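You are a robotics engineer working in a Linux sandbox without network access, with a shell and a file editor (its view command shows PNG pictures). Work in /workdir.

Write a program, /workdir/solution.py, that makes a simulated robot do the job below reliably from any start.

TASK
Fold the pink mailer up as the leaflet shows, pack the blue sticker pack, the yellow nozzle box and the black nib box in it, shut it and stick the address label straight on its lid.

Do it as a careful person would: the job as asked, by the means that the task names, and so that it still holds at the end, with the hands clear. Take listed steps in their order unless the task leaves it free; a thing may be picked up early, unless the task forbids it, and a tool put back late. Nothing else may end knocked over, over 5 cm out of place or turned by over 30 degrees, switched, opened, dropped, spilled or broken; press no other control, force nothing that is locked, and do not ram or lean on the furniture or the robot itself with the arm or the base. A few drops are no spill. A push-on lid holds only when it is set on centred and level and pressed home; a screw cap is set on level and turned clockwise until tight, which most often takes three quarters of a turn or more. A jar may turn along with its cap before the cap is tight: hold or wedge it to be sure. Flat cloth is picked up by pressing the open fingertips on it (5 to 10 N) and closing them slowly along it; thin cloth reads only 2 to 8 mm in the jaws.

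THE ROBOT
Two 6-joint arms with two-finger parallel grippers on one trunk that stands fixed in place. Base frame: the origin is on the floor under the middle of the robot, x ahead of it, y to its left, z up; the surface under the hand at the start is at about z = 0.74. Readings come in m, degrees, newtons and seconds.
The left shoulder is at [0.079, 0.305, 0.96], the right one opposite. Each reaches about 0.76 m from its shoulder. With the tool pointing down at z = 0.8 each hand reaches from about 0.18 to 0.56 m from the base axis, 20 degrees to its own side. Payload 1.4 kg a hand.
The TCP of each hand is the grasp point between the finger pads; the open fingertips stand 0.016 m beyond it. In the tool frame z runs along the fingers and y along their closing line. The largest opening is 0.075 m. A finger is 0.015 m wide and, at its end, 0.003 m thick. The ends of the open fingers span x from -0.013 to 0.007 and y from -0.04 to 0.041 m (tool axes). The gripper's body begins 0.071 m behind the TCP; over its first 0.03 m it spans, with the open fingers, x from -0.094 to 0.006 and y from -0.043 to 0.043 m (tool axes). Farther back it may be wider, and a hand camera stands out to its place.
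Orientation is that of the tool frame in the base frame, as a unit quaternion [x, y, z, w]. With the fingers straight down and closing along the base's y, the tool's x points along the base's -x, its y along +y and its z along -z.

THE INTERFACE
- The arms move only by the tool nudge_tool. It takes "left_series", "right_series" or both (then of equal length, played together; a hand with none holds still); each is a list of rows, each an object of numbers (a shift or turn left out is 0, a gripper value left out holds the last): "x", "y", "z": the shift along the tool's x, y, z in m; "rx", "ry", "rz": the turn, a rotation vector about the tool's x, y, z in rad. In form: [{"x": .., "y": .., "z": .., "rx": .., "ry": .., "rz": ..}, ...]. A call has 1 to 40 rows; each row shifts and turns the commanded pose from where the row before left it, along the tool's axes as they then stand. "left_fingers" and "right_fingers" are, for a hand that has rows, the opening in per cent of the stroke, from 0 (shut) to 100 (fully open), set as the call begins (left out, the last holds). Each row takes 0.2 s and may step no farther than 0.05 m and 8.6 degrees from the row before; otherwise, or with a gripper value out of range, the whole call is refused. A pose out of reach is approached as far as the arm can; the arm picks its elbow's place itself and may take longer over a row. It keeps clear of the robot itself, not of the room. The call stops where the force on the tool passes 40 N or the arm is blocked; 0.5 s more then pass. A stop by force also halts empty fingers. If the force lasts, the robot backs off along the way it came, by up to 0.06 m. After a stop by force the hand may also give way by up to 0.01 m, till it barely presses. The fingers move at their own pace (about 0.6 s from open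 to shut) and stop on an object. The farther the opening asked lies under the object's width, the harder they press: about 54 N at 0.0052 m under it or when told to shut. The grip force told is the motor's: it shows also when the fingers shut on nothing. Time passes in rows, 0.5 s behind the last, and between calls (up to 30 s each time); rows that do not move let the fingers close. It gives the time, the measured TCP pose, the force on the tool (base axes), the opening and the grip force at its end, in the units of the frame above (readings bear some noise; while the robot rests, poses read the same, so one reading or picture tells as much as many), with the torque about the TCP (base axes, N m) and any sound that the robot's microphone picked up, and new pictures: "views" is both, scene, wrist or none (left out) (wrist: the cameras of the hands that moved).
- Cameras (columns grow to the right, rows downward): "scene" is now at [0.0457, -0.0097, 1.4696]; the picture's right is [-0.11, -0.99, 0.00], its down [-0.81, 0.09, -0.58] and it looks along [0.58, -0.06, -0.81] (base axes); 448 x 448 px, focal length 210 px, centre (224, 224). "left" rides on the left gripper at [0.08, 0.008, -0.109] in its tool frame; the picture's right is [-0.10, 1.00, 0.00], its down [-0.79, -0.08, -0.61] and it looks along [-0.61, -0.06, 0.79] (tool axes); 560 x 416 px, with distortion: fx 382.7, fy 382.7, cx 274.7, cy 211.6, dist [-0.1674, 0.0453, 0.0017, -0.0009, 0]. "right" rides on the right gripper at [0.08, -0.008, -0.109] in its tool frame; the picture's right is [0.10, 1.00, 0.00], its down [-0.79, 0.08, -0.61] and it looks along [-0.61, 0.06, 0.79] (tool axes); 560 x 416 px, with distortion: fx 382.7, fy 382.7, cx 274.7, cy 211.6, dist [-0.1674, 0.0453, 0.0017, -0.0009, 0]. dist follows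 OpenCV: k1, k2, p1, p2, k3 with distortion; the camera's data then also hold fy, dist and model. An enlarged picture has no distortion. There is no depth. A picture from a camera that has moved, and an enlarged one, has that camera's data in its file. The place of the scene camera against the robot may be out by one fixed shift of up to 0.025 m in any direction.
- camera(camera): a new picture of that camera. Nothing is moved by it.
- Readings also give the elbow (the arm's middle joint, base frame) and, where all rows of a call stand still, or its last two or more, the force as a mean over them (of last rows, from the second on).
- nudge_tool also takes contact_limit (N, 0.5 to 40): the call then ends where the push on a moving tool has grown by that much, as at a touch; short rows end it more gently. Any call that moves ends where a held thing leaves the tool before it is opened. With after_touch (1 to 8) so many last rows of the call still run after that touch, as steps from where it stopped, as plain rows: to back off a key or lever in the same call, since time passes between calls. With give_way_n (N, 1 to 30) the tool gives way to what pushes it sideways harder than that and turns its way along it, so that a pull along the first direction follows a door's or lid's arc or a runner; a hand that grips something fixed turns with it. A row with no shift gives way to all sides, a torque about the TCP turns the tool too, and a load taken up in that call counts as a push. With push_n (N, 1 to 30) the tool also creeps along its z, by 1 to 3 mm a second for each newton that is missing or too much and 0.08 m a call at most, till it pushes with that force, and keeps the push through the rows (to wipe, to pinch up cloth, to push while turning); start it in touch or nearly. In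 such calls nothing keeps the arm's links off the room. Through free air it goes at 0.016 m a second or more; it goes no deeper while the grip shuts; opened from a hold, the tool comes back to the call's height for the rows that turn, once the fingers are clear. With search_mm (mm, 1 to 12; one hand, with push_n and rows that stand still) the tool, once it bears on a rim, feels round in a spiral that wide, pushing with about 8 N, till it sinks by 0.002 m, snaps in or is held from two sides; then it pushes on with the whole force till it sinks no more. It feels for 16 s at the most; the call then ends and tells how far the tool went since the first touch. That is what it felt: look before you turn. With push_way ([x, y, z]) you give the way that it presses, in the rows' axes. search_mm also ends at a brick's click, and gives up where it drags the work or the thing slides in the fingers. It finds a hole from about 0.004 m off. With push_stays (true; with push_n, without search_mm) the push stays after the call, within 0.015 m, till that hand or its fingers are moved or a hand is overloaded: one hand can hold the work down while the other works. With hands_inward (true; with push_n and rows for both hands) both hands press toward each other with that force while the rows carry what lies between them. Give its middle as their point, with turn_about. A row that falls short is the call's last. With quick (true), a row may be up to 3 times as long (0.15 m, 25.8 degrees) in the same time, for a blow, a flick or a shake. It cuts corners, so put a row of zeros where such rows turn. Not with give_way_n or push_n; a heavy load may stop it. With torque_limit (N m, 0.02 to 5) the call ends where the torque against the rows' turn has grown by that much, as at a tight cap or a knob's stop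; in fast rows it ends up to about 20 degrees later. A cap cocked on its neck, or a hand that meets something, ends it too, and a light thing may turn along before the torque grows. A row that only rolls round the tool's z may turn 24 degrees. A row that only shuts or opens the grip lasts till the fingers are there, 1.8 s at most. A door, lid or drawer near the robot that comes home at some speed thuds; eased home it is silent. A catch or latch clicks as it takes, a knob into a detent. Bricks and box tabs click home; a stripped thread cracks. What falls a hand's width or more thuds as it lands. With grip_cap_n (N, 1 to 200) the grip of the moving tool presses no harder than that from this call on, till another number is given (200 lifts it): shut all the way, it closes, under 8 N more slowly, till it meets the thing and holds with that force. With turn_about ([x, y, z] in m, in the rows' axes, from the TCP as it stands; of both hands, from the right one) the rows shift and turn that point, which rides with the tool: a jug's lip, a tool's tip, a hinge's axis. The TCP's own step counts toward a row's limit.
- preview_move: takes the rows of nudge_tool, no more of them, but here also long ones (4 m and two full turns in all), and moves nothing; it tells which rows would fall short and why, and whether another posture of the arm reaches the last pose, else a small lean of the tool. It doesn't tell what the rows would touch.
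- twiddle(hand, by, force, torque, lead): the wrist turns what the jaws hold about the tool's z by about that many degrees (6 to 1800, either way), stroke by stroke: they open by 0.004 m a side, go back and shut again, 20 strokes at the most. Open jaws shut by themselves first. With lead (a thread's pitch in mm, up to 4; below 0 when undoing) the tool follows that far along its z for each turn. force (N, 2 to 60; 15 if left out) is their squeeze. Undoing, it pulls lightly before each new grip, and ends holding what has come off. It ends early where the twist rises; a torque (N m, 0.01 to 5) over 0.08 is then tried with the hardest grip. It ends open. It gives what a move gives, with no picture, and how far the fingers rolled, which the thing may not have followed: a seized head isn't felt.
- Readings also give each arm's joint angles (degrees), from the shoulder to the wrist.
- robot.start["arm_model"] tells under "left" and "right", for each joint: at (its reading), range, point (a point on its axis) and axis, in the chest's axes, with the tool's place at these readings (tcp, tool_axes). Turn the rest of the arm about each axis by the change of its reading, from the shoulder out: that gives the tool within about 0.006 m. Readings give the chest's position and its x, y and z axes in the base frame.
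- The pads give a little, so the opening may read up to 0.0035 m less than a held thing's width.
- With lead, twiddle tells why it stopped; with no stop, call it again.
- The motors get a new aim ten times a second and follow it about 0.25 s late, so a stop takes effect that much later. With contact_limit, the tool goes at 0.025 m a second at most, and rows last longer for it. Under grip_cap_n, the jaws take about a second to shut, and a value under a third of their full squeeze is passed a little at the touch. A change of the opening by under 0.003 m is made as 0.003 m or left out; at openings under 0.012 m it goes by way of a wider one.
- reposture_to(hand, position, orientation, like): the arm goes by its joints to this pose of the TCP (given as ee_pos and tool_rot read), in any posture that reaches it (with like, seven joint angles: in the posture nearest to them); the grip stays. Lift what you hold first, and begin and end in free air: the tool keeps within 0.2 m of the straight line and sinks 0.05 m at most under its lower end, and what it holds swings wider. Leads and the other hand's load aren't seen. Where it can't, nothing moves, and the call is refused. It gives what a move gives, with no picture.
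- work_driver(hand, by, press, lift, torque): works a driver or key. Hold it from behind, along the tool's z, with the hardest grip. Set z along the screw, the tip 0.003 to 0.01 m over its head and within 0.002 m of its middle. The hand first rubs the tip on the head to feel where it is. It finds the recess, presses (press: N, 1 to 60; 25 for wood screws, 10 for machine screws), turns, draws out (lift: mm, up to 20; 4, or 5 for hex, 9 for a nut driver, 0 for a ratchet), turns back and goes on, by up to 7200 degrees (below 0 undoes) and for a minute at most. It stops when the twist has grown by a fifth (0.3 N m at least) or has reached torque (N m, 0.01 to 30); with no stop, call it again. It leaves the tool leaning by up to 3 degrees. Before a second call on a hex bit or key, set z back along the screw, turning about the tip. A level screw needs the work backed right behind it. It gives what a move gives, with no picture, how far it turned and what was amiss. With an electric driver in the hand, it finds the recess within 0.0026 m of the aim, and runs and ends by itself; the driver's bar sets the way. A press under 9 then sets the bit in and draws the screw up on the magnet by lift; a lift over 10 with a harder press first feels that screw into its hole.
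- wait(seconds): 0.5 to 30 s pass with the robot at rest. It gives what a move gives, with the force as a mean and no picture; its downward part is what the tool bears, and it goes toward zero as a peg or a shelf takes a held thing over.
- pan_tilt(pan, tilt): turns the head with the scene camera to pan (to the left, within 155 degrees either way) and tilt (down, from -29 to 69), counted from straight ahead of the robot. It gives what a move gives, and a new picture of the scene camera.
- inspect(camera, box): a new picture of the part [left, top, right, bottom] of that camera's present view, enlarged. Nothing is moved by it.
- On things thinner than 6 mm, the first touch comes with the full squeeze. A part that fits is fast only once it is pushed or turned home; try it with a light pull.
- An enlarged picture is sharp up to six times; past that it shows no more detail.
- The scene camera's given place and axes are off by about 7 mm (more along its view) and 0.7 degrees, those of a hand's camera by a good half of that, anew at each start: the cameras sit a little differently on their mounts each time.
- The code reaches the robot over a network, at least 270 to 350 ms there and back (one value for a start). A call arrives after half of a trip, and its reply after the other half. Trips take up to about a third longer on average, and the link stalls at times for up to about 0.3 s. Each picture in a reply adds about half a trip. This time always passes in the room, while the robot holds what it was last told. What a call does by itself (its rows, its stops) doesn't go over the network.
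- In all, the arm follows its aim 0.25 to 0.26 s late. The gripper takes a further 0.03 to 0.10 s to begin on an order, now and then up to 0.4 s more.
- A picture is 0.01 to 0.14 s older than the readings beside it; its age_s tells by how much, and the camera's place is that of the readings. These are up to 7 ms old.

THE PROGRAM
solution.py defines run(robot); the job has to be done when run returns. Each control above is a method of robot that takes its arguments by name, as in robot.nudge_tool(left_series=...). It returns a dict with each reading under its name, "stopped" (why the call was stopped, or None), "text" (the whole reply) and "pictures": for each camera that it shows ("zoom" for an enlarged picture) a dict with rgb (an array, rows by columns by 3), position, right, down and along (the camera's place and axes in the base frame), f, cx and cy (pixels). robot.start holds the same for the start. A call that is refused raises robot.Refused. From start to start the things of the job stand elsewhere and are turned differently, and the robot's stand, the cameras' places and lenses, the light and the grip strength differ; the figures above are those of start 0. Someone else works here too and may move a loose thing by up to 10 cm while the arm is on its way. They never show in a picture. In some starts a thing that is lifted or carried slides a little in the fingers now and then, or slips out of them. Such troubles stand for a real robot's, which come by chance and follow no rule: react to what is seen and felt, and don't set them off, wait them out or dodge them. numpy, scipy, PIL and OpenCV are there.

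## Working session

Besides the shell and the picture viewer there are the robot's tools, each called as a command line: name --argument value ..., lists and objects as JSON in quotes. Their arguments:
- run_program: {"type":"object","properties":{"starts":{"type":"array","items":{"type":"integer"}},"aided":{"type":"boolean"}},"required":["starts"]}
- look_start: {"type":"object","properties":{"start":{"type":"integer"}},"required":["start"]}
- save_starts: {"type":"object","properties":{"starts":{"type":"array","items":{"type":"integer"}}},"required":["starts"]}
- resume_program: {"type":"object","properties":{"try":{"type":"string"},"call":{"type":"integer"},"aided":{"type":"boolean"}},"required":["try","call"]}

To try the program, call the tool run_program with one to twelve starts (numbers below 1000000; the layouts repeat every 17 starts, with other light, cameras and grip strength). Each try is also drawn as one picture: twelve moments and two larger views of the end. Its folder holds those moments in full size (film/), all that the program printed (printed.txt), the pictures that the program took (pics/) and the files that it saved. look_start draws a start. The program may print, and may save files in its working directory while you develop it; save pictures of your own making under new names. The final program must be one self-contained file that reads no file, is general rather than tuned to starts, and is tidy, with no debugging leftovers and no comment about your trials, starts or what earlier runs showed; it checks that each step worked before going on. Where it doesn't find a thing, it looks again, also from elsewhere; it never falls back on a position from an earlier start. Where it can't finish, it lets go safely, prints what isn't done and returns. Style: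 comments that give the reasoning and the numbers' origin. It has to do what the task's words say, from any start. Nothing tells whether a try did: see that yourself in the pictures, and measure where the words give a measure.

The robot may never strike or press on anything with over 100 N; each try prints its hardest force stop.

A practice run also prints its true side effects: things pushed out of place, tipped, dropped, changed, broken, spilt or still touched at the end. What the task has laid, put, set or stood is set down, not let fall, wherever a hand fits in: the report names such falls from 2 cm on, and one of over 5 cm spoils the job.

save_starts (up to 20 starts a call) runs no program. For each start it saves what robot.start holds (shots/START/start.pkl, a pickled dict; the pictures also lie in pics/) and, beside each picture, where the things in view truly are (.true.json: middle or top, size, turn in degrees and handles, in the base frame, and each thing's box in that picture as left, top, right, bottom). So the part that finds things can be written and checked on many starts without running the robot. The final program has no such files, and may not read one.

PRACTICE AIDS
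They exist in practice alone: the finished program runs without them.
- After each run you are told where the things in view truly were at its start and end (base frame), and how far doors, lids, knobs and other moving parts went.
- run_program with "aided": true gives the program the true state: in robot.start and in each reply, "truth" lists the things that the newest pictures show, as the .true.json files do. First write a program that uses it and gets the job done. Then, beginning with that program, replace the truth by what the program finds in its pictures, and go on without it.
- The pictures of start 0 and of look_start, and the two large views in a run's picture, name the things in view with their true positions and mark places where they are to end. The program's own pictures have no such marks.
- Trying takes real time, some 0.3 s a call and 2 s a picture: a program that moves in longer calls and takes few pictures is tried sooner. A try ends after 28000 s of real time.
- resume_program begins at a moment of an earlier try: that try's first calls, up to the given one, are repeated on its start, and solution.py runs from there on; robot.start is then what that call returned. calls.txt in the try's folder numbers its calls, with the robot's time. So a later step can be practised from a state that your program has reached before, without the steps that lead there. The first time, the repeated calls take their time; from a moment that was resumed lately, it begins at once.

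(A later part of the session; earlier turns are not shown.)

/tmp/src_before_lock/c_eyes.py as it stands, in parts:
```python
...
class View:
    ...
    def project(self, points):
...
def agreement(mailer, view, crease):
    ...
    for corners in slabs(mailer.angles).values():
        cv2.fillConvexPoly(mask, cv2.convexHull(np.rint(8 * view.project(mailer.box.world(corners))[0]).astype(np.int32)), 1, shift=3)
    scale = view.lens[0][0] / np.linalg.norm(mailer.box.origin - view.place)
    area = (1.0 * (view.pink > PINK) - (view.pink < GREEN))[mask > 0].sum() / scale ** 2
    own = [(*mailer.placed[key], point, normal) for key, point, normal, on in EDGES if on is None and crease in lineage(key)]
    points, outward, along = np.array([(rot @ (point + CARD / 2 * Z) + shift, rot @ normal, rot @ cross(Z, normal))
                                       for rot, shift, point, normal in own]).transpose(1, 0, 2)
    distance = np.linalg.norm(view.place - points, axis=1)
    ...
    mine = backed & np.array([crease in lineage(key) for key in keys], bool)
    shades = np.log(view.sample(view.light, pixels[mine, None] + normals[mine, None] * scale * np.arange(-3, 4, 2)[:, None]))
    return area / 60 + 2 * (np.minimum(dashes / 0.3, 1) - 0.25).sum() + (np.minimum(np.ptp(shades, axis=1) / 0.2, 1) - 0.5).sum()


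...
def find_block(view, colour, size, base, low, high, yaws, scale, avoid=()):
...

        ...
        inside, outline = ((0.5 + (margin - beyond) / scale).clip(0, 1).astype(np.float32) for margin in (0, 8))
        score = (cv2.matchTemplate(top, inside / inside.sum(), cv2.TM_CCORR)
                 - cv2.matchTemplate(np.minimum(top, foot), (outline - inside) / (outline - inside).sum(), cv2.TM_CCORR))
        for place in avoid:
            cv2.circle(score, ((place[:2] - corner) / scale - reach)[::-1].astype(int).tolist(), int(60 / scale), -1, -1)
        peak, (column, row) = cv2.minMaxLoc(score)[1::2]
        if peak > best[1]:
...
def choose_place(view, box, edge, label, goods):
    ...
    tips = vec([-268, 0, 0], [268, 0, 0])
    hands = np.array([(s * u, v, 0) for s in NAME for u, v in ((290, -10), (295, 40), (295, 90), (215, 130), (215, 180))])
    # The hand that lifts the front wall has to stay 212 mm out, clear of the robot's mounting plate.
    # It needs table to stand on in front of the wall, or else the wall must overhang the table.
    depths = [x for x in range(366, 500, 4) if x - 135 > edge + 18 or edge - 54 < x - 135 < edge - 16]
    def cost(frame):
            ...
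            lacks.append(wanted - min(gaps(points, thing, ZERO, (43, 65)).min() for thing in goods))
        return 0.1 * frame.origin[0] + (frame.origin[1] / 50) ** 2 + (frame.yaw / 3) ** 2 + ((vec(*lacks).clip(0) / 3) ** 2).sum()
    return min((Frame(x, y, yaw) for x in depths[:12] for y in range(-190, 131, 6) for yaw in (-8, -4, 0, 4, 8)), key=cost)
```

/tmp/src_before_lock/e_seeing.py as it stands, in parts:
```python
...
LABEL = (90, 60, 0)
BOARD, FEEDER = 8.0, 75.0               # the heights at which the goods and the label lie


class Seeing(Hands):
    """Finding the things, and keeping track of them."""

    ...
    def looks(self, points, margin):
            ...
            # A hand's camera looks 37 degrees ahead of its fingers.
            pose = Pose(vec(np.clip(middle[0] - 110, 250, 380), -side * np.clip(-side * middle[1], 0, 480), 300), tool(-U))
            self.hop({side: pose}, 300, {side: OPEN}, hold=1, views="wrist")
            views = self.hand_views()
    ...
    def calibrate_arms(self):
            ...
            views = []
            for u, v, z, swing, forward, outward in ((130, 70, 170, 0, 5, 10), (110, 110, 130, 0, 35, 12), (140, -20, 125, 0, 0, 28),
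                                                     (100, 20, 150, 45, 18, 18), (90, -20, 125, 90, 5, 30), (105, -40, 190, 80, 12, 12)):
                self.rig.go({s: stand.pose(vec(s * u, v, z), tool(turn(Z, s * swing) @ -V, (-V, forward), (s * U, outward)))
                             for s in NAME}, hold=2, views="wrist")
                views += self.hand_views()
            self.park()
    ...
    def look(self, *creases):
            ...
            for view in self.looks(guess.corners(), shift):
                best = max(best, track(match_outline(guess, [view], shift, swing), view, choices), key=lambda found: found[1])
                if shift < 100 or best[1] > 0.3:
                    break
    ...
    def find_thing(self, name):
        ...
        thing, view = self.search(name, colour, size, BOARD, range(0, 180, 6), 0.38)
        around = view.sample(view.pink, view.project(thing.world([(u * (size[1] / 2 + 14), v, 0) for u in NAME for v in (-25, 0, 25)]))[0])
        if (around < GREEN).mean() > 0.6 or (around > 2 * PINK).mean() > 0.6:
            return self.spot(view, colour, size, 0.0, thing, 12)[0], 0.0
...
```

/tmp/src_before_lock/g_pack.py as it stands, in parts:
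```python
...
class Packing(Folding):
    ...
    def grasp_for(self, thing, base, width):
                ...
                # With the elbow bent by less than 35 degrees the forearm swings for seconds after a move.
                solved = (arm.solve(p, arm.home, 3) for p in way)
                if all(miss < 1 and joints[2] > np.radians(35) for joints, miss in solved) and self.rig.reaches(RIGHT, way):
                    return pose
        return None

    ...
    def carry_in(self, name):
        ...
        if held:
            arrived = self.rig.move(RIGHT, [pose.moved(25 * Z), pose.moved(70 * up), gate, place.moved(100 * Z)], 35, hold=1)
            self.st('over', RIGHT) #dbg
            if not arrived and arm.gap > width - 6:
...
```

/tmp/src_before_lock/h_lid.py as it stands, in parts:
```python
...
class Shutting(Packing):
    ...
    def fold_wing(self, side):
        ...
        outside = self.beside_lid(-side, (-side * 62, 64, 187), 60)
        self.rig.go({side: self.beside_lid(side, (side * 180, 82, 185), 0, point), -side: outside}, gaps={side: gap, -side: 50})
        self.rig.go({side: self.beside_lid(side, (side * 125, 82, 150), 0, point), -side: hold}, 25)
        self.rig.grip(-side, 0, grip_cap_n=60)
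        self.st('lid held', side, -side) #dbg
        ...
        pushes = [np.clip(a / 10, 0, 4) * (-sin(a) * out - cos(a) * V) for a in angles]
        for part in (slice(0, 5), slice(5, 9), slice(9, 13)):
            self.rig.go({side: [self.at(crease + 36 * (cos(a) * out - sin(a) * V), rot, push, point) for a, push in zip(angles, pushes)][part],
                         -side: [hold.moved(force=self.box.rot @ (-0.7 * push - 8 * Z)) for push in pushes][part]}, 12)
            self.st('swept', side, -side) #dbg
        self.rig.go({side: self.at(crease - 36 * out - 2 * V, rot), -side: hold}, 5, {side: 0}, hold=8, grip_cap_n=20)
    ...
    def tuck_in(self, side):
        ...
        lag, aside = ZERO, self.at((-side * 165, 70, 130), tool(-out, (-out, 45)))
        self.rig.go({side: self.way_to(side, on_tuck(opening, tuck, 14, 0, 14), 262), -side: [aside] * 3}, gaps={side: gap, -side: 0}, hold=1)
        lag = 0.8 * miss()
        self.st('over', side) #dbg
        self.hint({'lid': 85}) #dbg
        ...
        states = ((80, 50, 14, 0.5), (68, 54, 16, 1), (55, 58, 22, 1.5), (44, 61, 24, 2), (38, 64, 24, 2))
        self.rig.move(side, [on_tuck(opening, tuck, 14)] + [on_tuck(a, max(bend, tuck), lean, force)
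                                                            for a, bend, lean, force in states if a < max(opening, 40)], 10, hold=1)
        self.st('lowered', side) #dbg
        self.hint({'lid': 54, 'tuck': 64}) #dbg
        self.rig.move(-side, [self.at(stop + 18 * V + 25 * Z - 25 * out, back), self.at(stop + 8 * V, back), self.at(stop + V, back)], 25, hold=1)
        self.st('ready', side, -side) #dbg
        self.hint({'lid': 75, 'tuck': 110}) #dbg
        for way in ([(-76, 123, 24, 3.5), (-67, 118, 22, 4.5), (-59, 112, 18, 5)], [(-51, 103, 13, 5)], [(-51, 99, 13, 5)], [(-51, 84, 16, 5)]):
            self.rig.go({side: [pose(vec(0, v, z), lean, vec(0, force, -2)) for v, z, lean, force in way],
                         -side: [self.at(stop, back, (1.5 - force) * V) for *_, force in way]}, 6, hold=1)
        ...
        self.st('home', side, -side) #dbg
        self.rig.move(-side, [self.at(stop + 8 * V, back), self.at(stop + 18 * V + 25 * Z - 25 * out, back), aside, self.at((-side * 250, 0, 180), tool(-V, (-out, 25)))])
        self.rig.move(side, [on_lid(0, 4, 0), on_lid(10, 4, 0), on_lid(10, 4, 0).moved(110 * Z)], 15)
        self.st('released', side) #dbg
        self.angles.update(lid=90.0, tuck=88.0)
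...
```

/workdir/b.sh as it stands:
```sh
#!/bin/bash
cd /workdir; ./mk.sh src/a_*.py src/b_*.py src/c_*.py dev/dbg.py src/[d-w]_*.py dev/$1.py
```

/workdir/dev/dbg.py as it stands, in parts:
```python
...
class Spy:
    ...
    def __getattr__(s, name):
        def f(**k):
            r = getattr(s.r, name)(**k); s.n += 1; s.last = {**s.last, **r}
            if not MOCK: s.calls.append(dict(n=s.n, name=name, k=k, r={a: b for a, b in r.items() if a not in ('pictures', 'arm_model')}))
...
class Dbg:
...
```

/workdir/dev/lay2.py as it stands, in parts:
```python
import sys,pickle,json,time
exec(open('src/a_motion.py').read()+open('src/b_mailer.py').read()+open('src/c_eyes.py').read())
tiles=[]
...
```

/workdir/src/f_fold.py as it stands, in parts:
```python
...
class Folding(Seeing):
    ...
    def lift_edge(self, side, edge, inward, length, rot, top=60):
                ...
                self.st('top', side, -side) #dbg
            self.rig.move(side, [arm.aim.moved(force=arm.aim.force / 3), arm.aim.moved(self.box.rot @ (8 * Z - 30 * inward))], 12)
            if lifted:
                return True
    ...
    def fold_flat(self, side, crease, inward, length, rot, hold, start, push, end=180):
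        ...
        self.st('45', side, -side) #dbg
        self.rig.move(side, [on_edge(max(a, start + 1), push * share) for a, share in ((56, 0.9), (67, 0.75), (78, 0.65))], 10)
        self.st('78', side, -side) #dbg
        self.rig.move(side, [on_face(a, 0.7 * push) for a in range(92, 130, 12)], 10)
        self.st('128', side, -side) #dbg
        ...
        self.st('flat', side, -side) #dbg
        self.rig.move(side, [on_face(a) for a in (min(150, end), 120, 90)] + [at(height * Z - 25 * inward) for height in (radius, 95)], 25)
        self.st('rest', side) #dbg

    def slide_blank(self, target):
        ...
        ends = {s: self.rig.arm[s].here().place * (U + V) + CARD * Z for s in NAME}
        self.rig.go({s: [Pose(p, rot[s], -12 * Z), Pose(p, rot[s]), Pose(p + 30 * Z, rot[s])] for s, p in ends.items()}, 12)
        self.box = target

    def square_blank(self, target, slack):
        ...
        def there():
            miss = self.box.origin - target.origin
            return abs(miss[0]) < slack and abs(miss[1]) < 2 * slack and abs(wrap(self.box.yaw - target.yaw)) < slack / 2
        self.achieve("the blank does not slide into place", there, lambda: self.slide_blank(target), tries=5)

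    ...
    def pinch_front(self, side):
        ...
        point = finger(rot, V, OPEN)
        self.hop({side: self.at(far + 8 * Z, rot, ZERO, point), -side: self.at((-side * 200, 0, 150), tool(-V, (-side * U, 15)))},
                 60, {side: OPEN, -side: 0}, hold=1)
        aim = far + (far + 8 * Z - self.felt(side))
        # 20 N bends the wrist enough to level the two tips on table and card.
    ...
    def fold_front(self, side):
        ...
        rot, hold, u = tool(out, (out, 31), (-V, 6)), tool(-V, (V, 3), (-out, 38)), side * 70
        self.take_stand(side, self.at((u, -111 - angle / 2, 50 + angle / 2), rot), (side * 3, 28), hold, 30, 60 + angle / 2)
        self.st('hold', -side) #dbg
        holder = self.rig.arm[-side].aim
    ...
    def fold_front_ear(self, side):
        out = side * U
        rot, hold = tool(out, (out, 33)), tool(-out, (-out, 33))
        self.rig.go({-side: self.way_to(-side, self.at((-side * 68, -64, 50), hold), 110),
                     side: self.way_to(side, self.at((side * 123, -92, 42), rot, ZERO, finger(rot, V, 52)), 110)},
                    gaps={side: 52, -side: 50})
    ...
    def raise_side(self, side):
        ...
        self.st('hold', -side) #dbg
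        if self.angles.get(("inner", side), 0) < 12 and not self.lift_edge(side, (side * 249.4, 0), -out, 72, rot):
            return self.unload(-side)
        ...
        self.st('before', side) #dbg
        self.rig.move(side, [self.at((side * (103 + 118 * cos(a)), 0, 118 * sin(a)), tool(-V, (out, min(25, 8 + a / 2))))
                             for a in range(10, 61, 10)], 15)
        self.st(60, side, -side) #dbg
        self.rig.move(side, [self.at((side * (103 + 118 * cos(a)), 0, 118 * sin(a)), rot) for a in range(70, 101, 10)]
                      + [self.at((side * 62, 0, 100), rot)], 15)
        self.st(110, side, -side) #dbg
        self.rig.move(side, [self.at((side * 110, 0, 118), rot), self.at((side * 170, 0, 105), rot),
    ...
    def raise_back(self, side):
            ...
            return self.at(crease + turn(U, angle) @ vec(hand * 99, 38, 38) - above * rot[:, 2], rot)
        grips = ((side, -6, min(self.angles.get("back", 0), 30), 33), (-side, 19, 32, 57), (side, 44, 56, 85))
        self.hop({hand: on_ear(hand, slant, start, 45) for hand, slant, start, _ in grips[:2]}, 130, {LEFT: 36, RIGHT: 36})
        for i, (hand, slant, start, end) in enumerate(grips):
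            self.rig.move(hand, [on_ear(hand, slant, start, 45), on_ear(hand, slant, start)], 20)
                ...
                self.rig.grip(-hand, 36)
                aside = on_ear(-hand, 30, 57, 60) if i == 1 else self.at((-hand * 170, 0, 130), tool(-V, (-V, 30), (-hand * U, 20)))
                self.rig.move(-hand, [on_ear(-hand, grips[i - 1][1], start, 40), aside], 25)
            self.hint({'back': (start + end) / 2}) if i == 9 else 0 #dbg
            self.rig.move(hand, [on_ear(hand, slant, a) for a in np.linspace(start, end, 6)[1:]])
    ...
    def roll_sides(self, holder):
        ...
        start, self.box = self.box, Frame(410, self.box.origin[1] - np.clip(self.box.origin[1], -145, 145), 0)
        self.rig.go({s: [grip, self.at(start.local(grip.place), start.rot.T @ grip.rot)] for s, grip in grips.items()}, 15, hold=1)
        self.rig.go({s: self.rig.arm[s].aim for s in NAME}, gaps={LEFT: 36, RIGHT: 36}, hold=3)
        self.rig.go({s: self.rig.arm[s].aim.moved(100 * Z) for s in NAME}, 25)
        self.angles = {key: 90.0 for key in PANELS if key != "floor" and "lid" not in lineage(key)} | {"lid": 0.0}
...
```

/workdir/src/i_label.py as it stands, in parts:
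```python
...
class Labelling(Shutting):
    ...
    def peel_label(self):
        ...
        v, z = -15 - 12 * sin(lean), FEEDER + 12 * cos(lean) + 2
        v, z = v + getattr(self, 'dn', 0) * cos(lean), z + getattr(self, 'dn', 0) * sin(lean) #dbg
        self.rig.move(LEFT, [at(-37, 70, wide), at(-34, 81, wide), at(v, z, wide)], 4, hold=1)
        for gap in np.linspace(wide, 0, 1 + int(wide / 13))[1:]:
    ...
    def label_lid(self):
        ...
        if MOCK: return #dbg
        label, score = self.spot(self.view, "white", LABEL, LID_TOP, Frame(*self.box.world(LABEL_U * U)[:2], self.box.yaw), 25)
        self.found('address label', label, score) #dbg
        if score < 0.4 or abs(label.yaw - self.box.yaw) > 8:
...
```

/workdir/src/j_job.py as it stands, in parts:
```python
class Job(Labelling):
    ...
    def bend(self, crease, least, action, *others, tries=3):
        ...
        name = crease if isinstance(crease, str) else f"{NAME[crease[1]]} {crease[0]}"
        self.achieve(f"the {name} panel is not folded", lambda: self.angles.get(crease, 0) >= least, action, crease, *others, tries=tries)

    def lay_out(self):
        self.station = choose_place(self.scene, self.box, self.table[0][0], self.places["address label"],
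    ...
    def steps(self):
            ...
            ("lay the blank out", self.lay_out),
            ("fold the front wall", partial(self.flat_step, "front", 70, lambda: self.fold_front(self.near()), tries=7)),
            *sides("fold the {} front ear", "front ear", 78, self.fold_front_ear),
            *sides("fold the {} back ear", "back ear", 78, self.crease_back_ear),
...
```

```bash
cd /workdir && python3 - <<'E'
s=open('dev/dbg.py').read()
if 'HASH' not in s:
    s=s.replace("            r = getattr(s.r, name)(**k); s.n += 1;","            if os.environ.get('HASH'): open(os.environ['HASH'], 'a').write(name + ' ' + str({a: np.round([list(x.values()) for x in b], 5).tolist() if 'series' in a else b for a, b in sorted(k.items())}) + '\\n')\n            r = getattr(s.r, name)(**k); s.n += 1;")
    open('dev/dbg.py','w').write(s)
E
./b.sh x5; rm -f /tmp/h0; HASH=/tmp/h0 Q=1 python3 dev/mock.py 7 376,-106,0 | tail -1; wc /tmp/h0
cat > /tmp/tidy.py <<'E'
def sub(f,*pairs):
    s=open('/workdir/src/'+f).read()
    for a,b in pairs:
        assert s.count(a)==1,(f,a,s.count(a))
        s=s.replace(a,b)
    open('/workdir/src/'+f,'w').write(s)
sub('c_eyes.py',
("        cv2.fillConvexPoly(mask, cv2.convexHull(np.rint(8 * view.project(mailer.box.world(corners))[0]).astype(np.int32)), 1, shift=3)\n",
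 "        eighths = np.rint(8 * view.project(mailer.box.world(corners))[0]).astype(np.int32)\n        cv2.fillConvexPoly(mask, cv2.convexHull(eighths), 1, shift=3)\n"),
("    own = [(*mailer.placed[key], point, normal) for key, point, normal, on in EDGES if on is None and crease in lineage(key)]\n",
 "    own = [(*mailer.placed[key], point, normal)\n           for key, point, normal, on in EDGES if on is None and crease in lineage(key)]\n"),
("""    shades = np.log(view.sample(view.light, pixels[mine, None] + normals[mine, None] * scale * np.arange(-3, 4, 2)[:, None]))
    return area / 60 + 2 * (np.minimum(dashes / 0.3, 1) - 0.25).sum() + (np.minimum(np.ptp(shades, axis=1) / 0.2, 1) - 0.5).sum()
""","""    across = pixels[mine, None] + normals[mine, None] * scale * np.arange(-3, 4, 2)[:, None]
    shades = np.ptp(np.log(view.sample(view.light, across)), axis=1)
    # A cut edge's dashes change the light by 30 per cent, a panel's edge by 20; a point without either counts against.
    return area / 60 + 2 * (np.minimum(dashes / 0.3, 1) - 0.25).sum() + (np.minimum(shades / 0.2, 1) - 0.5).sum()
"""),
("""        score = (cv2.matchTemplate(top, inside / inside.sum(), cv2.TM_CCORR)
                 - cv2.matchTemplate(np.minimum(top, foot), (outline - inside) / (outline - inside).sum(), cv2.TM_CCORR))
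        for place in avoid:
            cv2.circle(score, ((place[:2] - corner) / scale - reach)[::-1].astype(int).tolist(), int(60 / scale), -1, -1)
""","""        rim = outline - inside
        score = (cv2.matchTemplate(top, inside / inside.sum(), cv2.TM_CCORR)
                 - cv2.matchTemplate(np.minimum(top, foot), rim / rim.sum(), cv2.TM_CCORR))
        for place in avoid:
            row, column = ((place[:2] - corner) / scale - reach).astype(int).tolist()
            cv2.circle(score, (column, row), int(60 / scale), -1, -1)
"""),
("""    hands = np.array([(s * u, v, 0) for s in NAME for u, v in ((290, -10), (295, 40), (295, 90), (215, 130), (215, 180))])
""","""    hands = np.array([(s * u, v, 0) for s in NAME
                      for u, v in ((290, -10), (295, 40), (295, 90), (215, 130), (215, 180))])
"""),
("""        return 0.1 * frame.origin[0] + (frame.origin[1] / 50) ** 2 + (frame.yaw / 3) ** 2 + ((vec(*lacks).clip(0) / 3) ** 2).sum()
    return min((Frame(x, y, yaw) for x in depths[:12] for y in range(-190, 131, 6) for yaw in (-8, -4, 0, 4, 8)), key=cost)
""","""        awkward = 0.1 * frame.origin[0] + (frame.origin[1] / 50) ** 2 + (frame.yaw / 3) ** 2
        return awkward + ((vec(*lacks).clip(0) / 3) ** 2).sum()
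    frames = (Frame(x, y, yaw) for x in depths[:12] for y in range(-190, 131, 6) for yaw in (-8, -4, 0, 4, 8))
    return min(frames, key=cost)
"""))
sub('e_seeing.py',
("""            pose = Pose(vec(np.clip(middle[0] - 110, 250, 380), -side * np.clip(-side * middle[1], 0, 480), 300), tool(-U))
            self.hop({side: pose}, 300,""","""            place = vec(np.clip(middle[0] - 110, 250, 380), -side * np.clip(-side * middle[1], 0, 480), 300)
            self.hop({side: Pose(place, tool(-U))}, 300,"""),
("""            for u, v, z, swing, forward, outward in ((130, 70, 170, 0, 5, 10), (110, 110, 130, 0, 35, 12), (140, -20, 125, 0, 0, 28),
                                                     (100, 20, 150, 45, 18, 18), (90, -20, 125, 90, 5, 30), (105, -40, 190, 80, 12, 12)):
                self.rig.go({s: stand.pose(vec(s * u, v, z), tool(turn(Z, s * swing) @ -V, (-V, forward), (s * U, outward)))
                             for s in NAME}, hold=2, views="wrist")
""","""            for u, v, z, swing, forward, outward in POSTURES:
                rot = {s: tool(turn(Z, s * swing) @ -V, (-V, forward), (s * U, outward)) for s in NAME}
                self.rig.go({s: stand.pose(vec(s * u, v, z), rot[s]) for s in NAME}, hold=2, views="wrist")
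"""),
("""BOARD, FEEDER = 8.0, 75.0               # the heights at which the goods and the label lie
""","""BOARD, FEEDER = 8.0, 75.0               # the heights at which the goods and the label lie
# From where the hands picture the blank: the fingertips' place, the camera's swing, the lean forward and outward.
POSTURES = ((130, 70, 170, 0, 5, 10), (110, 110, 130, 0, 35, 12), (140, -20, 125, 0, 0, 28),
            (100, 20, 150, 45, 18, 18), (90, -20, 125, 90, 5, 30), (105, -40, 190, 80, 12, 12))
"""),
("""                best = max(best, track(match_outline(guess, [view], shift, swing), view, choices), key=lambda found: found[1])
""","""                fitted = track(match_outline(guess, [view], shift, swing), view, choices)
                best = fitted if fitted[1] > best[1] else best
"""),
("""        around = view.sample(view.pink, view.project(thing.world([(u * (size[1] / 2 + 14), v, 0) for u in NAME for v in (-25, 0, 25)]))[0])
""","""        beside = thing.world([(s * (size[1] / 2 + 14), v, 0) for s in NAME for v in (-25, 0, 25)])
        around = view.sample(view.pink, view.project(beside)[0])
"""))
sub('f_fold.py',
("""            self.rig.move(side, [arm.aim.moved(force=arm.aim.force / 3), arm.aim.moved(self.box.rot @ (8 * Z - 30 * inward))], 12)
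""","""            away = self.box.rot @ (8 * Z - 30 * inward)
            self.rig.move(side, [arm.aim.moved(force=arm.aim.force / 3), arm.aim.moved(away)], 12)
"""),
("""        self.rig.move(side, [on_edge(max(a, start + 1), push * share) for a, share in ((56, 0.9), (67, 0.75), (78, 0.65))], 10)
""","""        self.rig.move(side, [on_edge(max(a, start + 1), push * share)
                             for a, share in ((56, 0.9), (67, 0.75), (78, 0.65))], 10)
"""),
("""        self.rig.move(side, [on_face(a) for a in (min(150, end), 120, 90)] + [at(height * Z - 25 * inward) for height in (radius, 95)], 25)
""","""        self.rig.move(side, [on_face(a) for a in (min(150, end), 120, 90)]
                      + [at(height * Z - 25 * inward) for height in (radius, 95)], 25)
"""),
("""        self.rig.go({s: [Pose(p, rot[s], -12 * Z), Pose(p, rot[s]), Pose(p + 30 * Z, rot[s])] for s, p in ends.items()}, 12)
""","""        self.rig.go({s: [Pose(p, rot[s], -12 * Z), Pose(p, rot[s]), Pose(p + 30 * Z, rot[s])]
                     for s, p in ends.items()}, 12)
"""),
("""            miss = self.box.origin - target.origin
            return abs(miss[0]) < slack and abs(miss[1]) < 2 * slack and abs(wrap(self.box.yaw - target.yaw)) < slack / 2
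""","""            miss = abs(self.box.origin - target.origin)
            return miss[0] < slack and miss[1] < 2 * slack and abs(wrap(self.box.yaw - target.yaw)) < slack / 2
"""),
("""        self.hop({side: self.at(far + 8 * Z, rot, ZERO, point), -side: self.at((-side * 200, 0, 150), tool(-V, (-side * U, 15)))},
                 60, {side: OPEN, -side: 0}, hold=1)
""","""        idle = self.at((-side * 200, 0, 150), tool(-V, (-side * U, 15)))
        self.hop({side: self.at(far + 8 * Z, rot, ZERO, point), -side: idle}, 60, {side: OPEN, -side: 0}, hold=1)
"""),
("""        self.take_stand(side, self.at((u, -111 - angle / 2, 50 + angle / 2), rot), (side * 3, 28), hold, 30, 60 + angle / 2)
""","""        ready = self.at((u, -111 - angle / 2, 50 + angle / 2), rot)
        self.take_stand(side, ready, (side * 3, 28), hold, 30, 60 + angle / 2)
"""),
("""        out = side * U
        rot, hold = tool(-V, (out, 8)), tool(-V, (-V, 15), (-out, 18))
        self.take_stand(side, self.at((side * 220, 0, 40 + self.angles.get(("inner", side), 0)), rot), (-side * 12, -5), hold, 22, 130)
""","""        \"\"\"Lift a side's inner wall, get under the side and swing it past upright, so that it rests half raised.\"\"\"
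        out, angle = side * U, self.angles.get(("inner", side), 0)
        rot, hold = tool(-V, (out, 8)), tool(-V, (-V, 15), (-out, 18))

        def under(angle):
            return self.at((side * (103 + 118 * cos(angle)), 0, 118 * sin(angle)), tool(-V, (out, min(25, 8 + angle / 2))))
        self.take_stand(side, self.at((side * 220, 0, 40 + angle), rot), (-side * 12, -5), hold, 22, 130)
""".replace("""        def under(angle):
            return self.at((side * (103 + 118 * cos(angle)), 0, 118 * sin(angle)), tool(-V, (out, min(25, 8 + angle / 2))))
""","""        def under(swing):
            place = side * (103 + 118 * cos(swing)), 0, 118 * sin(swing)
            return self.at(place, tool(-V, (out, min(25, 8 + swing / 2))))
""")),
("""        if self.angles.get(("inner", side), 0) < 12 and not""","""        if angle < 12 and not"""),
("""        self.rig.move(side, [self.at((side * (103 + 118 * cos(a)), 0, 118 * sin(a)), tool(-V, (out, min(25, 8 + a / 2))))
                             for a in range(10, 61, 10)], 15)
""","""        self.rig.move(side, [under(a) for a in range(10, 61, 10)], 15)
"""),
("""        self.rig.move(side, [self.at((side * (103 + 118 * cos(a)), 0, 118 * sin(a)), rot) for a in range(70, 101, 10)]
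                      + [self.at((side * 62, 0, 100), rot)], 15)
""","""        self.rig.move(side, [under(a) for a in range(70, 101, 10)] + [self.at((side * 62, 0, 100), rot)], 15)
"""),
("""        grips = ((side, -6, min(self.angles.get("back", 0), 30), 33), (-side, 19, 32, 57), (side, 44, 56, 85))
        self.hop({hand: on_ear(hand, slant, start, 45) for hand, slant, start, _ in grips[:2]}, 130, {LEFT: 36, RIGHT: 36})
""","""        # Each grip is a hand, its slant, and the wall's angle before and after: as much as one wrist can turn.
        # The wall stops 5 degrees short of upright, where its end would be in the way of the side's ridge.
        grips = ((side, -6, min(self.angles.get("back", 0), 30), 33), (-side, 19, 32, 57), (side, 44, 56, 85))
        self.hop({hand: on_ear(hand, slant, start, 45) for hand, slant, start, _ in grips[:2]},
                 130, {LEFT: 36, RIGHT: 36})
"""),
("""                aside = on_ear(-hand, 30, 57, 60) if i == 1 else self.at((-hand * 170, 0, 130), tool(-V, (-V, 30), (-hand * U, 20)))
                self.rig.move(-hand, [on_ear(-hand, grips[i - 1][1], start, 40), aside], 25)
""","""                idle = self.at((-hand * 170, 0, 130), tool(-V, (-V, 30), (-hand * U, 20)))
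                self.rig.move(-hand, [on_ear(-hand, grips[i - 1][1], start, 40),
                                      on_ear(-hand, 30, 57, 60) if i == 1 else idle], 25)
"""),
("""        self.rig.go({s: [grip, self.at(start.local(grip.place), start.rot.T @ grip.rot)] for s, grip in grips.items()}, 15, hold=1)
""","""        self.rig.go({s: [grip, self.at(start.local(grip.place), start.rot.T @ grip.rot)]
                     for s, grip in grips.items()}, 15, hold=1)
"""))
sub('g_pack.py',
("""                solved = (arm.solve(p, arm.home, 3) for p in way)
                if all(miss < 1 and joints[2] > np.radians(35) for joints, miss in solved) and self.rig.reaches(RIGHT, way):
""","""                solved = (arm.solve(p, arm.home, 3) for p in way)
                easy = all(miss < 1 and joints[2] > np.radians(35) for joints, miss in solved)
                if easy and self.rig.reaches(RIGHT, way):
"""),
("""            arrived = self.rig.move(RIGHT, [pose.moved(25 * Z), pose.moved(70 * up), gate, place.moved(100 * Z)], 35, hold=1)
""","""            way = [pose.moved(25 * Z), pose.moved(70 * up), gate, place.moved(100 * Z)]
            arrived = self.rig.move(RIGHT, way, 35, hold=1)
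"""))
sub('h_lid.py',
("""        self.rig.go({side: self.beside_lid(side, (side * 180, 82, 185), 0, point), -side: outside}, gaps={side: gap, -side: 50})
""","""        self.rig.go({side: self.beside_lid(side, (side * 180, 82, 185), 0, point), -side: outside},
                    gaps={side: gap, -side: 50})
"""),
("""        for part in (slice(0, 5), slice(5, 9), slice(9, 13)):
            self.rig.go({side: [self.at(crease + 36 * (cos(a) * out - sin(a) * V), rot, push, point) for a, push in zip(angles, pushes)][part],
                         -side: [hold.moved(force=self.box.rot @ (-0.7 * push - 8 * Z)) for push in pushes][part]}, 12)
""","""        arc = [self.at(crease + 36 * (cos(a) * out - sin(a) * V), rot, push, point) for a, push in zip(angles, pushes)]
        # The hand on the lid pushes back, so that the light box stays where it is.
        braced = [hold.moved(force=self.box.rot @ (-0.7 * push - 8 * Z)) for push in pushes]
        for part in (slice(0, 5), slice(5, 9), slice(9, 13)):
            self.rig.go({side: arc[part], -side: braced[part]}, 12)
"""),
("""        self.rig.go({side: self.way_to(side, on_tuck(opening, tuck, 14, 0, 14), 262), -side: [aside] * 3}, gaps={side: gap, -side: 0}, hold=1)
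""","""        self.rig.go({side: self.way_to(side, on_tuck(opening, tuck, 14, 0, 14), 262), -side: [aside] * 3},
                    gaps={side: gap, -side: 0}, hold=1)
"""),
("""        self.rig.move(side, [on_tuck(opening, tuck, 14)] + [on_tuck(a, max(bend, tuck), lean, force)
                                                            for a, bend, lean, force in states if a < max(opening, 40)], 10, hold=1)
""","""        lowering = [on_tuck(a, max(bend, tuck), lean, force) for a, bend, lean, force in states if a < max(opening, 40)]
        self.rig.move(side, [on_tuck(opening, tuck, 14)] + lowering, 10, hold=1)
"""),
("""        self.rig.move(-side, [self.at(stop + 18 * V + 25 * Z - 25 * out, back), self.at(stop + 8 * V, back), self.at(stop + V, back)], 25, hold=1)
""","""        behind = [self.at(stop + 18 * V + 25 * Z - 25 * out, back), self.at(stop + 8 * V, back)]
        self.rig.move(-side, behind + [self.at(stop + V, back)], 25, hold=1)
"""),
("""        for way in ([(-76, 123, 24, 3.5), (-67, 118, 22, 4.5), (-59, 112, 18, 5)], [(-51, 103, 13, 5)], [(-51, 99, 13, 5)], [(-51, 84, 16, 5)]):
""","""        # Along this path (v, z, lean, push) the tuck is bent by over 107 degrees when its edge passes the front wall.
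        # After each part the aim is corrected by how far the fingertip lags and the box has slid.
        for way in ([(-76, 123, 24, 3.5), (-67, 118, 22, 4.5), (-59, 112, 18, 5)],
                    [(-51, 103, 13, 5)], [(-51, 99, 13, 5)], [(-51, 84, 16, 5)]):
"""),
("""        self.rig.move(-side, [self.at(stop + 8 * V, back), self.at(stop + 18 * V + 25 * Z - 25 * out, back), aside, self.at((-side * 250, 0, 180), tool(-V, (-out, 25)))])
""","""        self.rig.move(-side, [self.at(stop + 8 * V, back), self.at(stop + 18 * V + 25 * Z - 25 * out, back),
                              aside, self.at((-side * 250, 0, 180), tool(-V, (-out, 25)))])
"""))
sub('i_label.py',
("""        label, score = self.spot(self.view, "white", LABEL, LID_TOP, Frame(*self.box.world(LABEL_U * U)[:2], self.box.yaw), 25)
""","""        wanted = Frame(*self.box.world(LABEL_U * U)[:2], self.box.yaw)
        label, score = self.spot(self.view, "white", LABEL, LID_TOP, wanted, 25)
"""),
("""        v, z = v + getattr(self, 'dn', 0) * cos(lean), z + getattr(self, 'dn', 0) * sin(lean) #dbg
""",""))
sub('j_job.py',
("""        self.achieve(f"the {name} panel is not folded", lambda: self.angles.get(crease, 0) >= least, action, crease, *others, tries=tries)
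""","""        self.achieve(f"the {name} panel is not folded", lambda: self.angles.get(crease, 0) >= least,
                     action, crease, *others, tries=tries)
"""),
("""            ("fold the front wall", partial(self.flat_step, "front", 70, lambda: self.fold_front(self.near()), tries=7)),
""","""            ("fold the front wall",
             partial(self.flat_step, "front", 70, lambda: self.fold_front(self.near()), tries=7)),
"""))
E
python3 /tmp/tidy.py && python3 final.py && awk 'length>120 {print NR": "$0}' solution.py; ./b.sh x5; rm -f /tmp/h1; HASH=/tmp/h1 Q=1 python3 dev/mock.py 7 376,-106,0 | tail -1; cmp /tmp/h0 /tmp/h1 && echo same
```

```text
time 673
   263  18991 167400 /tmp/h0
1704 lines; long: 0
time 673
same
```

run_program --starts '[201,209]' --aided true

```text
start 201: the program ran to its end; ended at 253 s after 83 calls; force stops 0; side effects: none; picture: runs/070_start201/film.png
truly, at the start (base frame, m): pink mailer middle [0.415, 0.064, 0.741], turned -97.0 degrees; blue sticker pack middle [0.549, -0.402, 0.756], turned 63.0 degrees; pink mailer inside top [0.419, 0.063, 0.743], turned -97.0 degrees; yellow nozzle box middle [0.473, -0.364, 0.756], turned 63.0 degrees; black nib box middle [0.624, -0.441, 0.756], turned 63.0 degrees; address label middle [0.474, 0.411, 0.815], turned -117.0 degrees; label feeder middle [0.508, 0.394, 0.777], turned -117.0 degrees; pink mailer left inner wall middle [0.442, 0.278, 0.741], turned to 0.0 degrees (shut 90.0, open 0.0); pink mailer left front ear middle [0.334, 0.204, 0.741], turned to -0.0 degrees (shut 90.0, open 0.0); pink mailer left wall top middle [0.437, 0.24, 0.741], turned to 0.0 degrees (shut 90.0, open 0.0); pink mailer left outer wall middle [0.432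, 0.202, 0.741], turned to 0.0 degrees (shut 90.0, open 0.0); order goods board middle [0.549, -0.402, 0.744], turned 63.0 degrees; pink mailer left back ear middle [0.529, 0.179, 0.741], turned to 0.0 degrees (shut 90.0, open 0.0); pink mailer front wall middle [0.317, 0.076, 0.741], turned to 0.0 degrees (shut 90.0, open 0.0)
truly, at the end (base frame, m): pink mailer middle [0.356, 0.005, 0.742], turned -90.0 degrees; blue sticker pack middle [0.549, -0.402, 0.756], turned 63.0 degrees; pink mailer inside top [0.36, 0.005, 0.743], turned -90.0 degrees; yellow nozzle box middle [0.473, -0.364, 0.756], turned 63.0 degrees; black nib box middle [0.624, -0.441, 0.756], turned 63.0 degrees; address label middle [0.474, 0.411, 0.815], turned -117.0 degrees; label feeder middle [0.508, 0.394, 0.777], turned -117.0 degrees; order goods board middle [0.549, -0.402, 0.744], turned 63.0 degrees; pink mailer left inner wall middle [0.358, 0.221, 0.742], turned to -0.0 degrees (shut 90.0, open 0.0); pink mailer right inner wall middle [0.355, -0.211, 0.742], turned to -0.0 degrees (shut 90.0, open 0.0); pink mailer left wall top middle [0.358, 0.183, 0.742], turned to 0.6 degrees (shut 90.0, open 0.0); pink mailer right wall top middle [0.355, -0.173, 0.742], turned to 0.3 degrees (shut 90.0, open 0.0); pink mailer left front ear middle [0.265, 0.135, 0.761], turned to 0.2 degrees (shut 90.0, open 0.0)
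truly, parts that move: pink mailer left inner wall turns from 90 (shut) to 0 (open) degrees: 0 at the start, 0 to 0 on the way, -0 at the end; pink mailer left front ear turns from 90 (shut) to 0 (open) degrees: -0 at the start, -0 to 0.2 on the way, 0.2 at the end; pink mailer left wall top turns from 90 (shut) to 0 (open) degrees: 0 at the start, 0 to 1.2 on the way, 0.6 at the end; pink mailer left outer wall turns from 90 (shut) to 0 (open) degrees: 0 at the start, 0 to 0.2 on the way, 0.1 at the end; pink mailer left back ear turns from 90 (shut) to 0 (open) degrees: 0 at the start, 0 to 0.2 on the way, 0.2 at the end; pink mailer front wall turns from 90 (shut) to 0 (open) degrees: 0 at the start, 0 to 66.8 on the way, 34 at the end; pink mailer right back ear turns from 90 (shut) to 0 (open) degrees: 0 at the start, 0 to 0 on the way, 0 at the end; pink mailer right outer wall turns from 90 (shut) to 0 (open) degrees: 0 at the start, 0 to 0.4 on the way, 0.2 at the end

start 209: the program ran to its end; ended at 791 s after 364 calls; force stops 8, the hardest at 61 N; side effects: black nib box was let fall 4 cm into its place; picture: runs/070_start209/film.png
truly, at the start (base frame, m): pink mailer middle [0.411, -0.051, 0.741], turned -107.0 degrees; blue sticker pack middle [0.557, -0.517, 0.756], turned -114.0 degrees; pink mailer inside top [0.415, -0.053, 0.743], turned -107.0 degrees; yellow nozzle box middle [0.635, -0.551, 0.756], turned -114.0 degrees; black nib box middle [0.479, -0.482, 0.756], turned -114.0 degrees; address label middle [0.353, 0.298, 0.815], turned -78.0 degrees; label feeder middle [0.39, 0.306, 0.777], turned -78.0 degrees; pink mailer left inner wall middle [0.474, 0.155, 0.741], turned to 0.0 degrees (shut 90.0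, open 0.0); pink mailer left front ear middle [0.355, 0.1, 0.741], turned to -0.0 degrees (shut 90.0, open 0.0); pink mailer left wall top middle [0.463, 0.119, 0.741], turned to 0.0 degrees (shut 90.0, open 0.0); pink mailer left outer wall middle [0.452, 0.082, 0.741], turned to 0.0 degrees (shut 90.0, open 0.0); pink mailer right inner wall middle [0.348, -0.258, 0.741], turned to 0.0 degrees (shut 90.0, open 0.0); pink mailer front wall middle [0.316, -0.023, 0.741], turned to 0.0 degrees (shut 90.0, open 0.0)
truly, at the end (base frame, m): pink mailer middle [0.418, 0.056, 0.741], turned -87.0 degrees; blue sticker pack middle [0.411, 0.105, 0.751], turned -175.0 degrees; pink mailer inside top [0.422, 0.056, 0.743], turned -87.0 degrees; yellow nozzle box middle [0.421, 0.043, 0.751], turned -176.0 degrees; black nib box middle [0.411, -0.082, 0.748], turned 174.0 degrees; address label middle [0.352, 0.299, 0.815], turned -79.0 degrees; label feeder middle [0.39, 0.306, 0.777], turned -79.0 degrees; order goods board middle [0.558, -0.517, 0.744], turned -114.0 degrees; pink mailer left lid wing middle [0.476, 0.178, 0.875], turned to 0.1 degrees (shut 90.0, open 0.0); pink mailer left wall top middle [0.412, 0.156, 0.813], turned to 90.1 degrees (shut 90.0, open 0.0)
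truly, parts that move: pink mailer left inner wall turns from 90 (shut) to 0 (open) degrees: 0 at the start, -0.1 to 111 on the way, 89.3 at the end; pink mailer left front ear turns from 90 (shut) to 0 (open) degrees: -0 at the start, -9.1 to 172 on the way, 89.6 at the end; pink mailer left wall top turns from 90 (shut) to 0 (open) degrees: 0 at the start, 0 to 90.8 on the way, 90.1 at the end; pink mailer left outer wall turns from 90 (shut) to 0 (open) degrees: 0 at the start, 0 to 92.3 on the way, 89.6 at the end; pink mailer right inner wall turns from 90 (shut) to 0 (open) degrees: 0 at the start, 0 to 110.7 on the way, 86.4 at the end; pink mailer front wall turns from 90 (shut) to 0 (open) degrees: 0 at the start, 0 to 139.4 on the way, 89.4 at the end; pink mailer right wall top turns from 90 (shut) to 0 (open) degrees: 0 at the start, 0 to 98.2 on the way, 93.1 at the end; pink mailer right outer wall turns from 90 (shut) to 0 (open) degrees: 0 at the start, 0 to 90.4 on the way, 89.6 at the end
```

```bash
cd /workdir; cut -c1-200 runs/070_start201/log.txt
```

```text
cal [1.4 0.3 1.9 4.4 2.2 0.7 0.7 2.3 1.2 3.4 0.7 0.6] 
  [-0.2 -0.7  0.9 -0.9 -0.4  1.2] [0.4 0.5 0.8] [ 2.9  3.9 -1.4] 
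  [ 0.1  0.3 -0.5  1.4  1.9  3.6] [-0.1  0.1 -0.3] [-6.4 -5.4 -0.7]
gauge [ 2.2 -0.8  0. ] -0.3 scene [-3.9 -1.4 -8.1] [-0.2 -0.4  0.1]
    [14] blue [ 548. -402.] 63 s0.98 err [ 1.2 -1.6] -0.3
    [16] yell [ 472. -364.] 63 s0.95 err [ 1.2 -1.1] -0.3
    [18] blac [ 623. -440.] 63 s0.78 err [ 1.6 -1.8] -0.3
    [20] addr [477. 410.] -26 s0.52 err [-0.8  0.7] -1.3
== find the things: call 20 t=26
station (array([ 264., -600.]), array([1060.,  652.])) [366.   2.   0.] 0
longer 0.9 -0.3
[28]look 
    seen [367.   4.] y-1.4 moved [-2.  1.] share 0.77
== lay the blank out: call 28 t=56
[30]press r(2,-102,1.5)F(-2,-4,23)g75 
[31]shut r(1,-98,1.3)F(-3,-1,21)g65 
[32]35 r(-1,-52,-7.4)F(-3,9,13)g16  |0,-4 y0 t0
[34]rest  |0,-4 y0 t0
[36]look 
    seen [362.   4.] y-1.3 moved [-0. -5.] share 0.76 front:0
[38]press r(1,-103,1.6)F(-1,-7,25)g74 
[39]shut r(1,-98,1.1)F(-3,-2,24)g64 
[40]35 r(-1,-51,-7.3)F(1,3,13)g17  |0,-2 y0 t0
[42]rest  |0,-3 y0 t0
[44]look 
    seen [359.   5.] y-1.3 moved [-1. -4.] share 0.77 front:0
[46]press r(1,-103,2.0)F(0,-5,23)g74 
[47]shut r(0,-98,1.4)F(-2,-2,21)g64 
[48]35 r(-2,-55,-7.0)F(4,-1,14)g20 fW=4 |0,-4 y-0 t0
[50]rest  |0,-4 y-0 t0
[52]look 
    seen [355.   5.] y-1.1 moved [-1. -3.] share 0.77 front:3
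[54]press r(2,-102,2.1)F(-0,-4,20)g75 
[55]shut r(2,-101,1.8)F(-2,-3,22)g72 
[56]35 r(4,-64,2.3)F(0,-0,22)g67 fW=37 |1,2 y-0 t0
[58]rest fW=13 |1,2 y-0 t0
[60]look 
    seen [357.   5.] y-1.0 moved [0. 2.] share 0.75 front:7
[62]press r(2,-102,1.6)F(-0,-5,22)g75 
[63]shut r(2,-100,1.4)F(-1,-5,23)g69 
[64]35 r(3,-65,2.3)F(0,-0,23)g64 fW=50
[66]rest fW=20
[68]look 
    seen [358.   5.] y-1.0 moved [0. 1.] share 0.76 front:8
[70]press r(2,-103,1.6)F(0,-5,23)g74 
[71]shut r(2,-96,1.3)F(0,-3,21)g60 fW=28
[72]35 r(3,-65,2.6)F(-4,2,22)g56 fW=67
[74]rest fW=34
[76]look 
    seen [357.   5.] y-1.0 moved [ 0. -0.] share 0.66 front:1
[78]press r(3,-102,1.7)F(1,-4,23)g74 
[79]shut r(1,-85,1.5)F(0,-0,19)g32 fW=56 |0,-1 y-0 t0
[81]rest fW=34
[83]look 
    seen [358.   5.] y-0.7 moved [-0.  1.] share 0.65 front:1
FAILED the front panel is not folded
```

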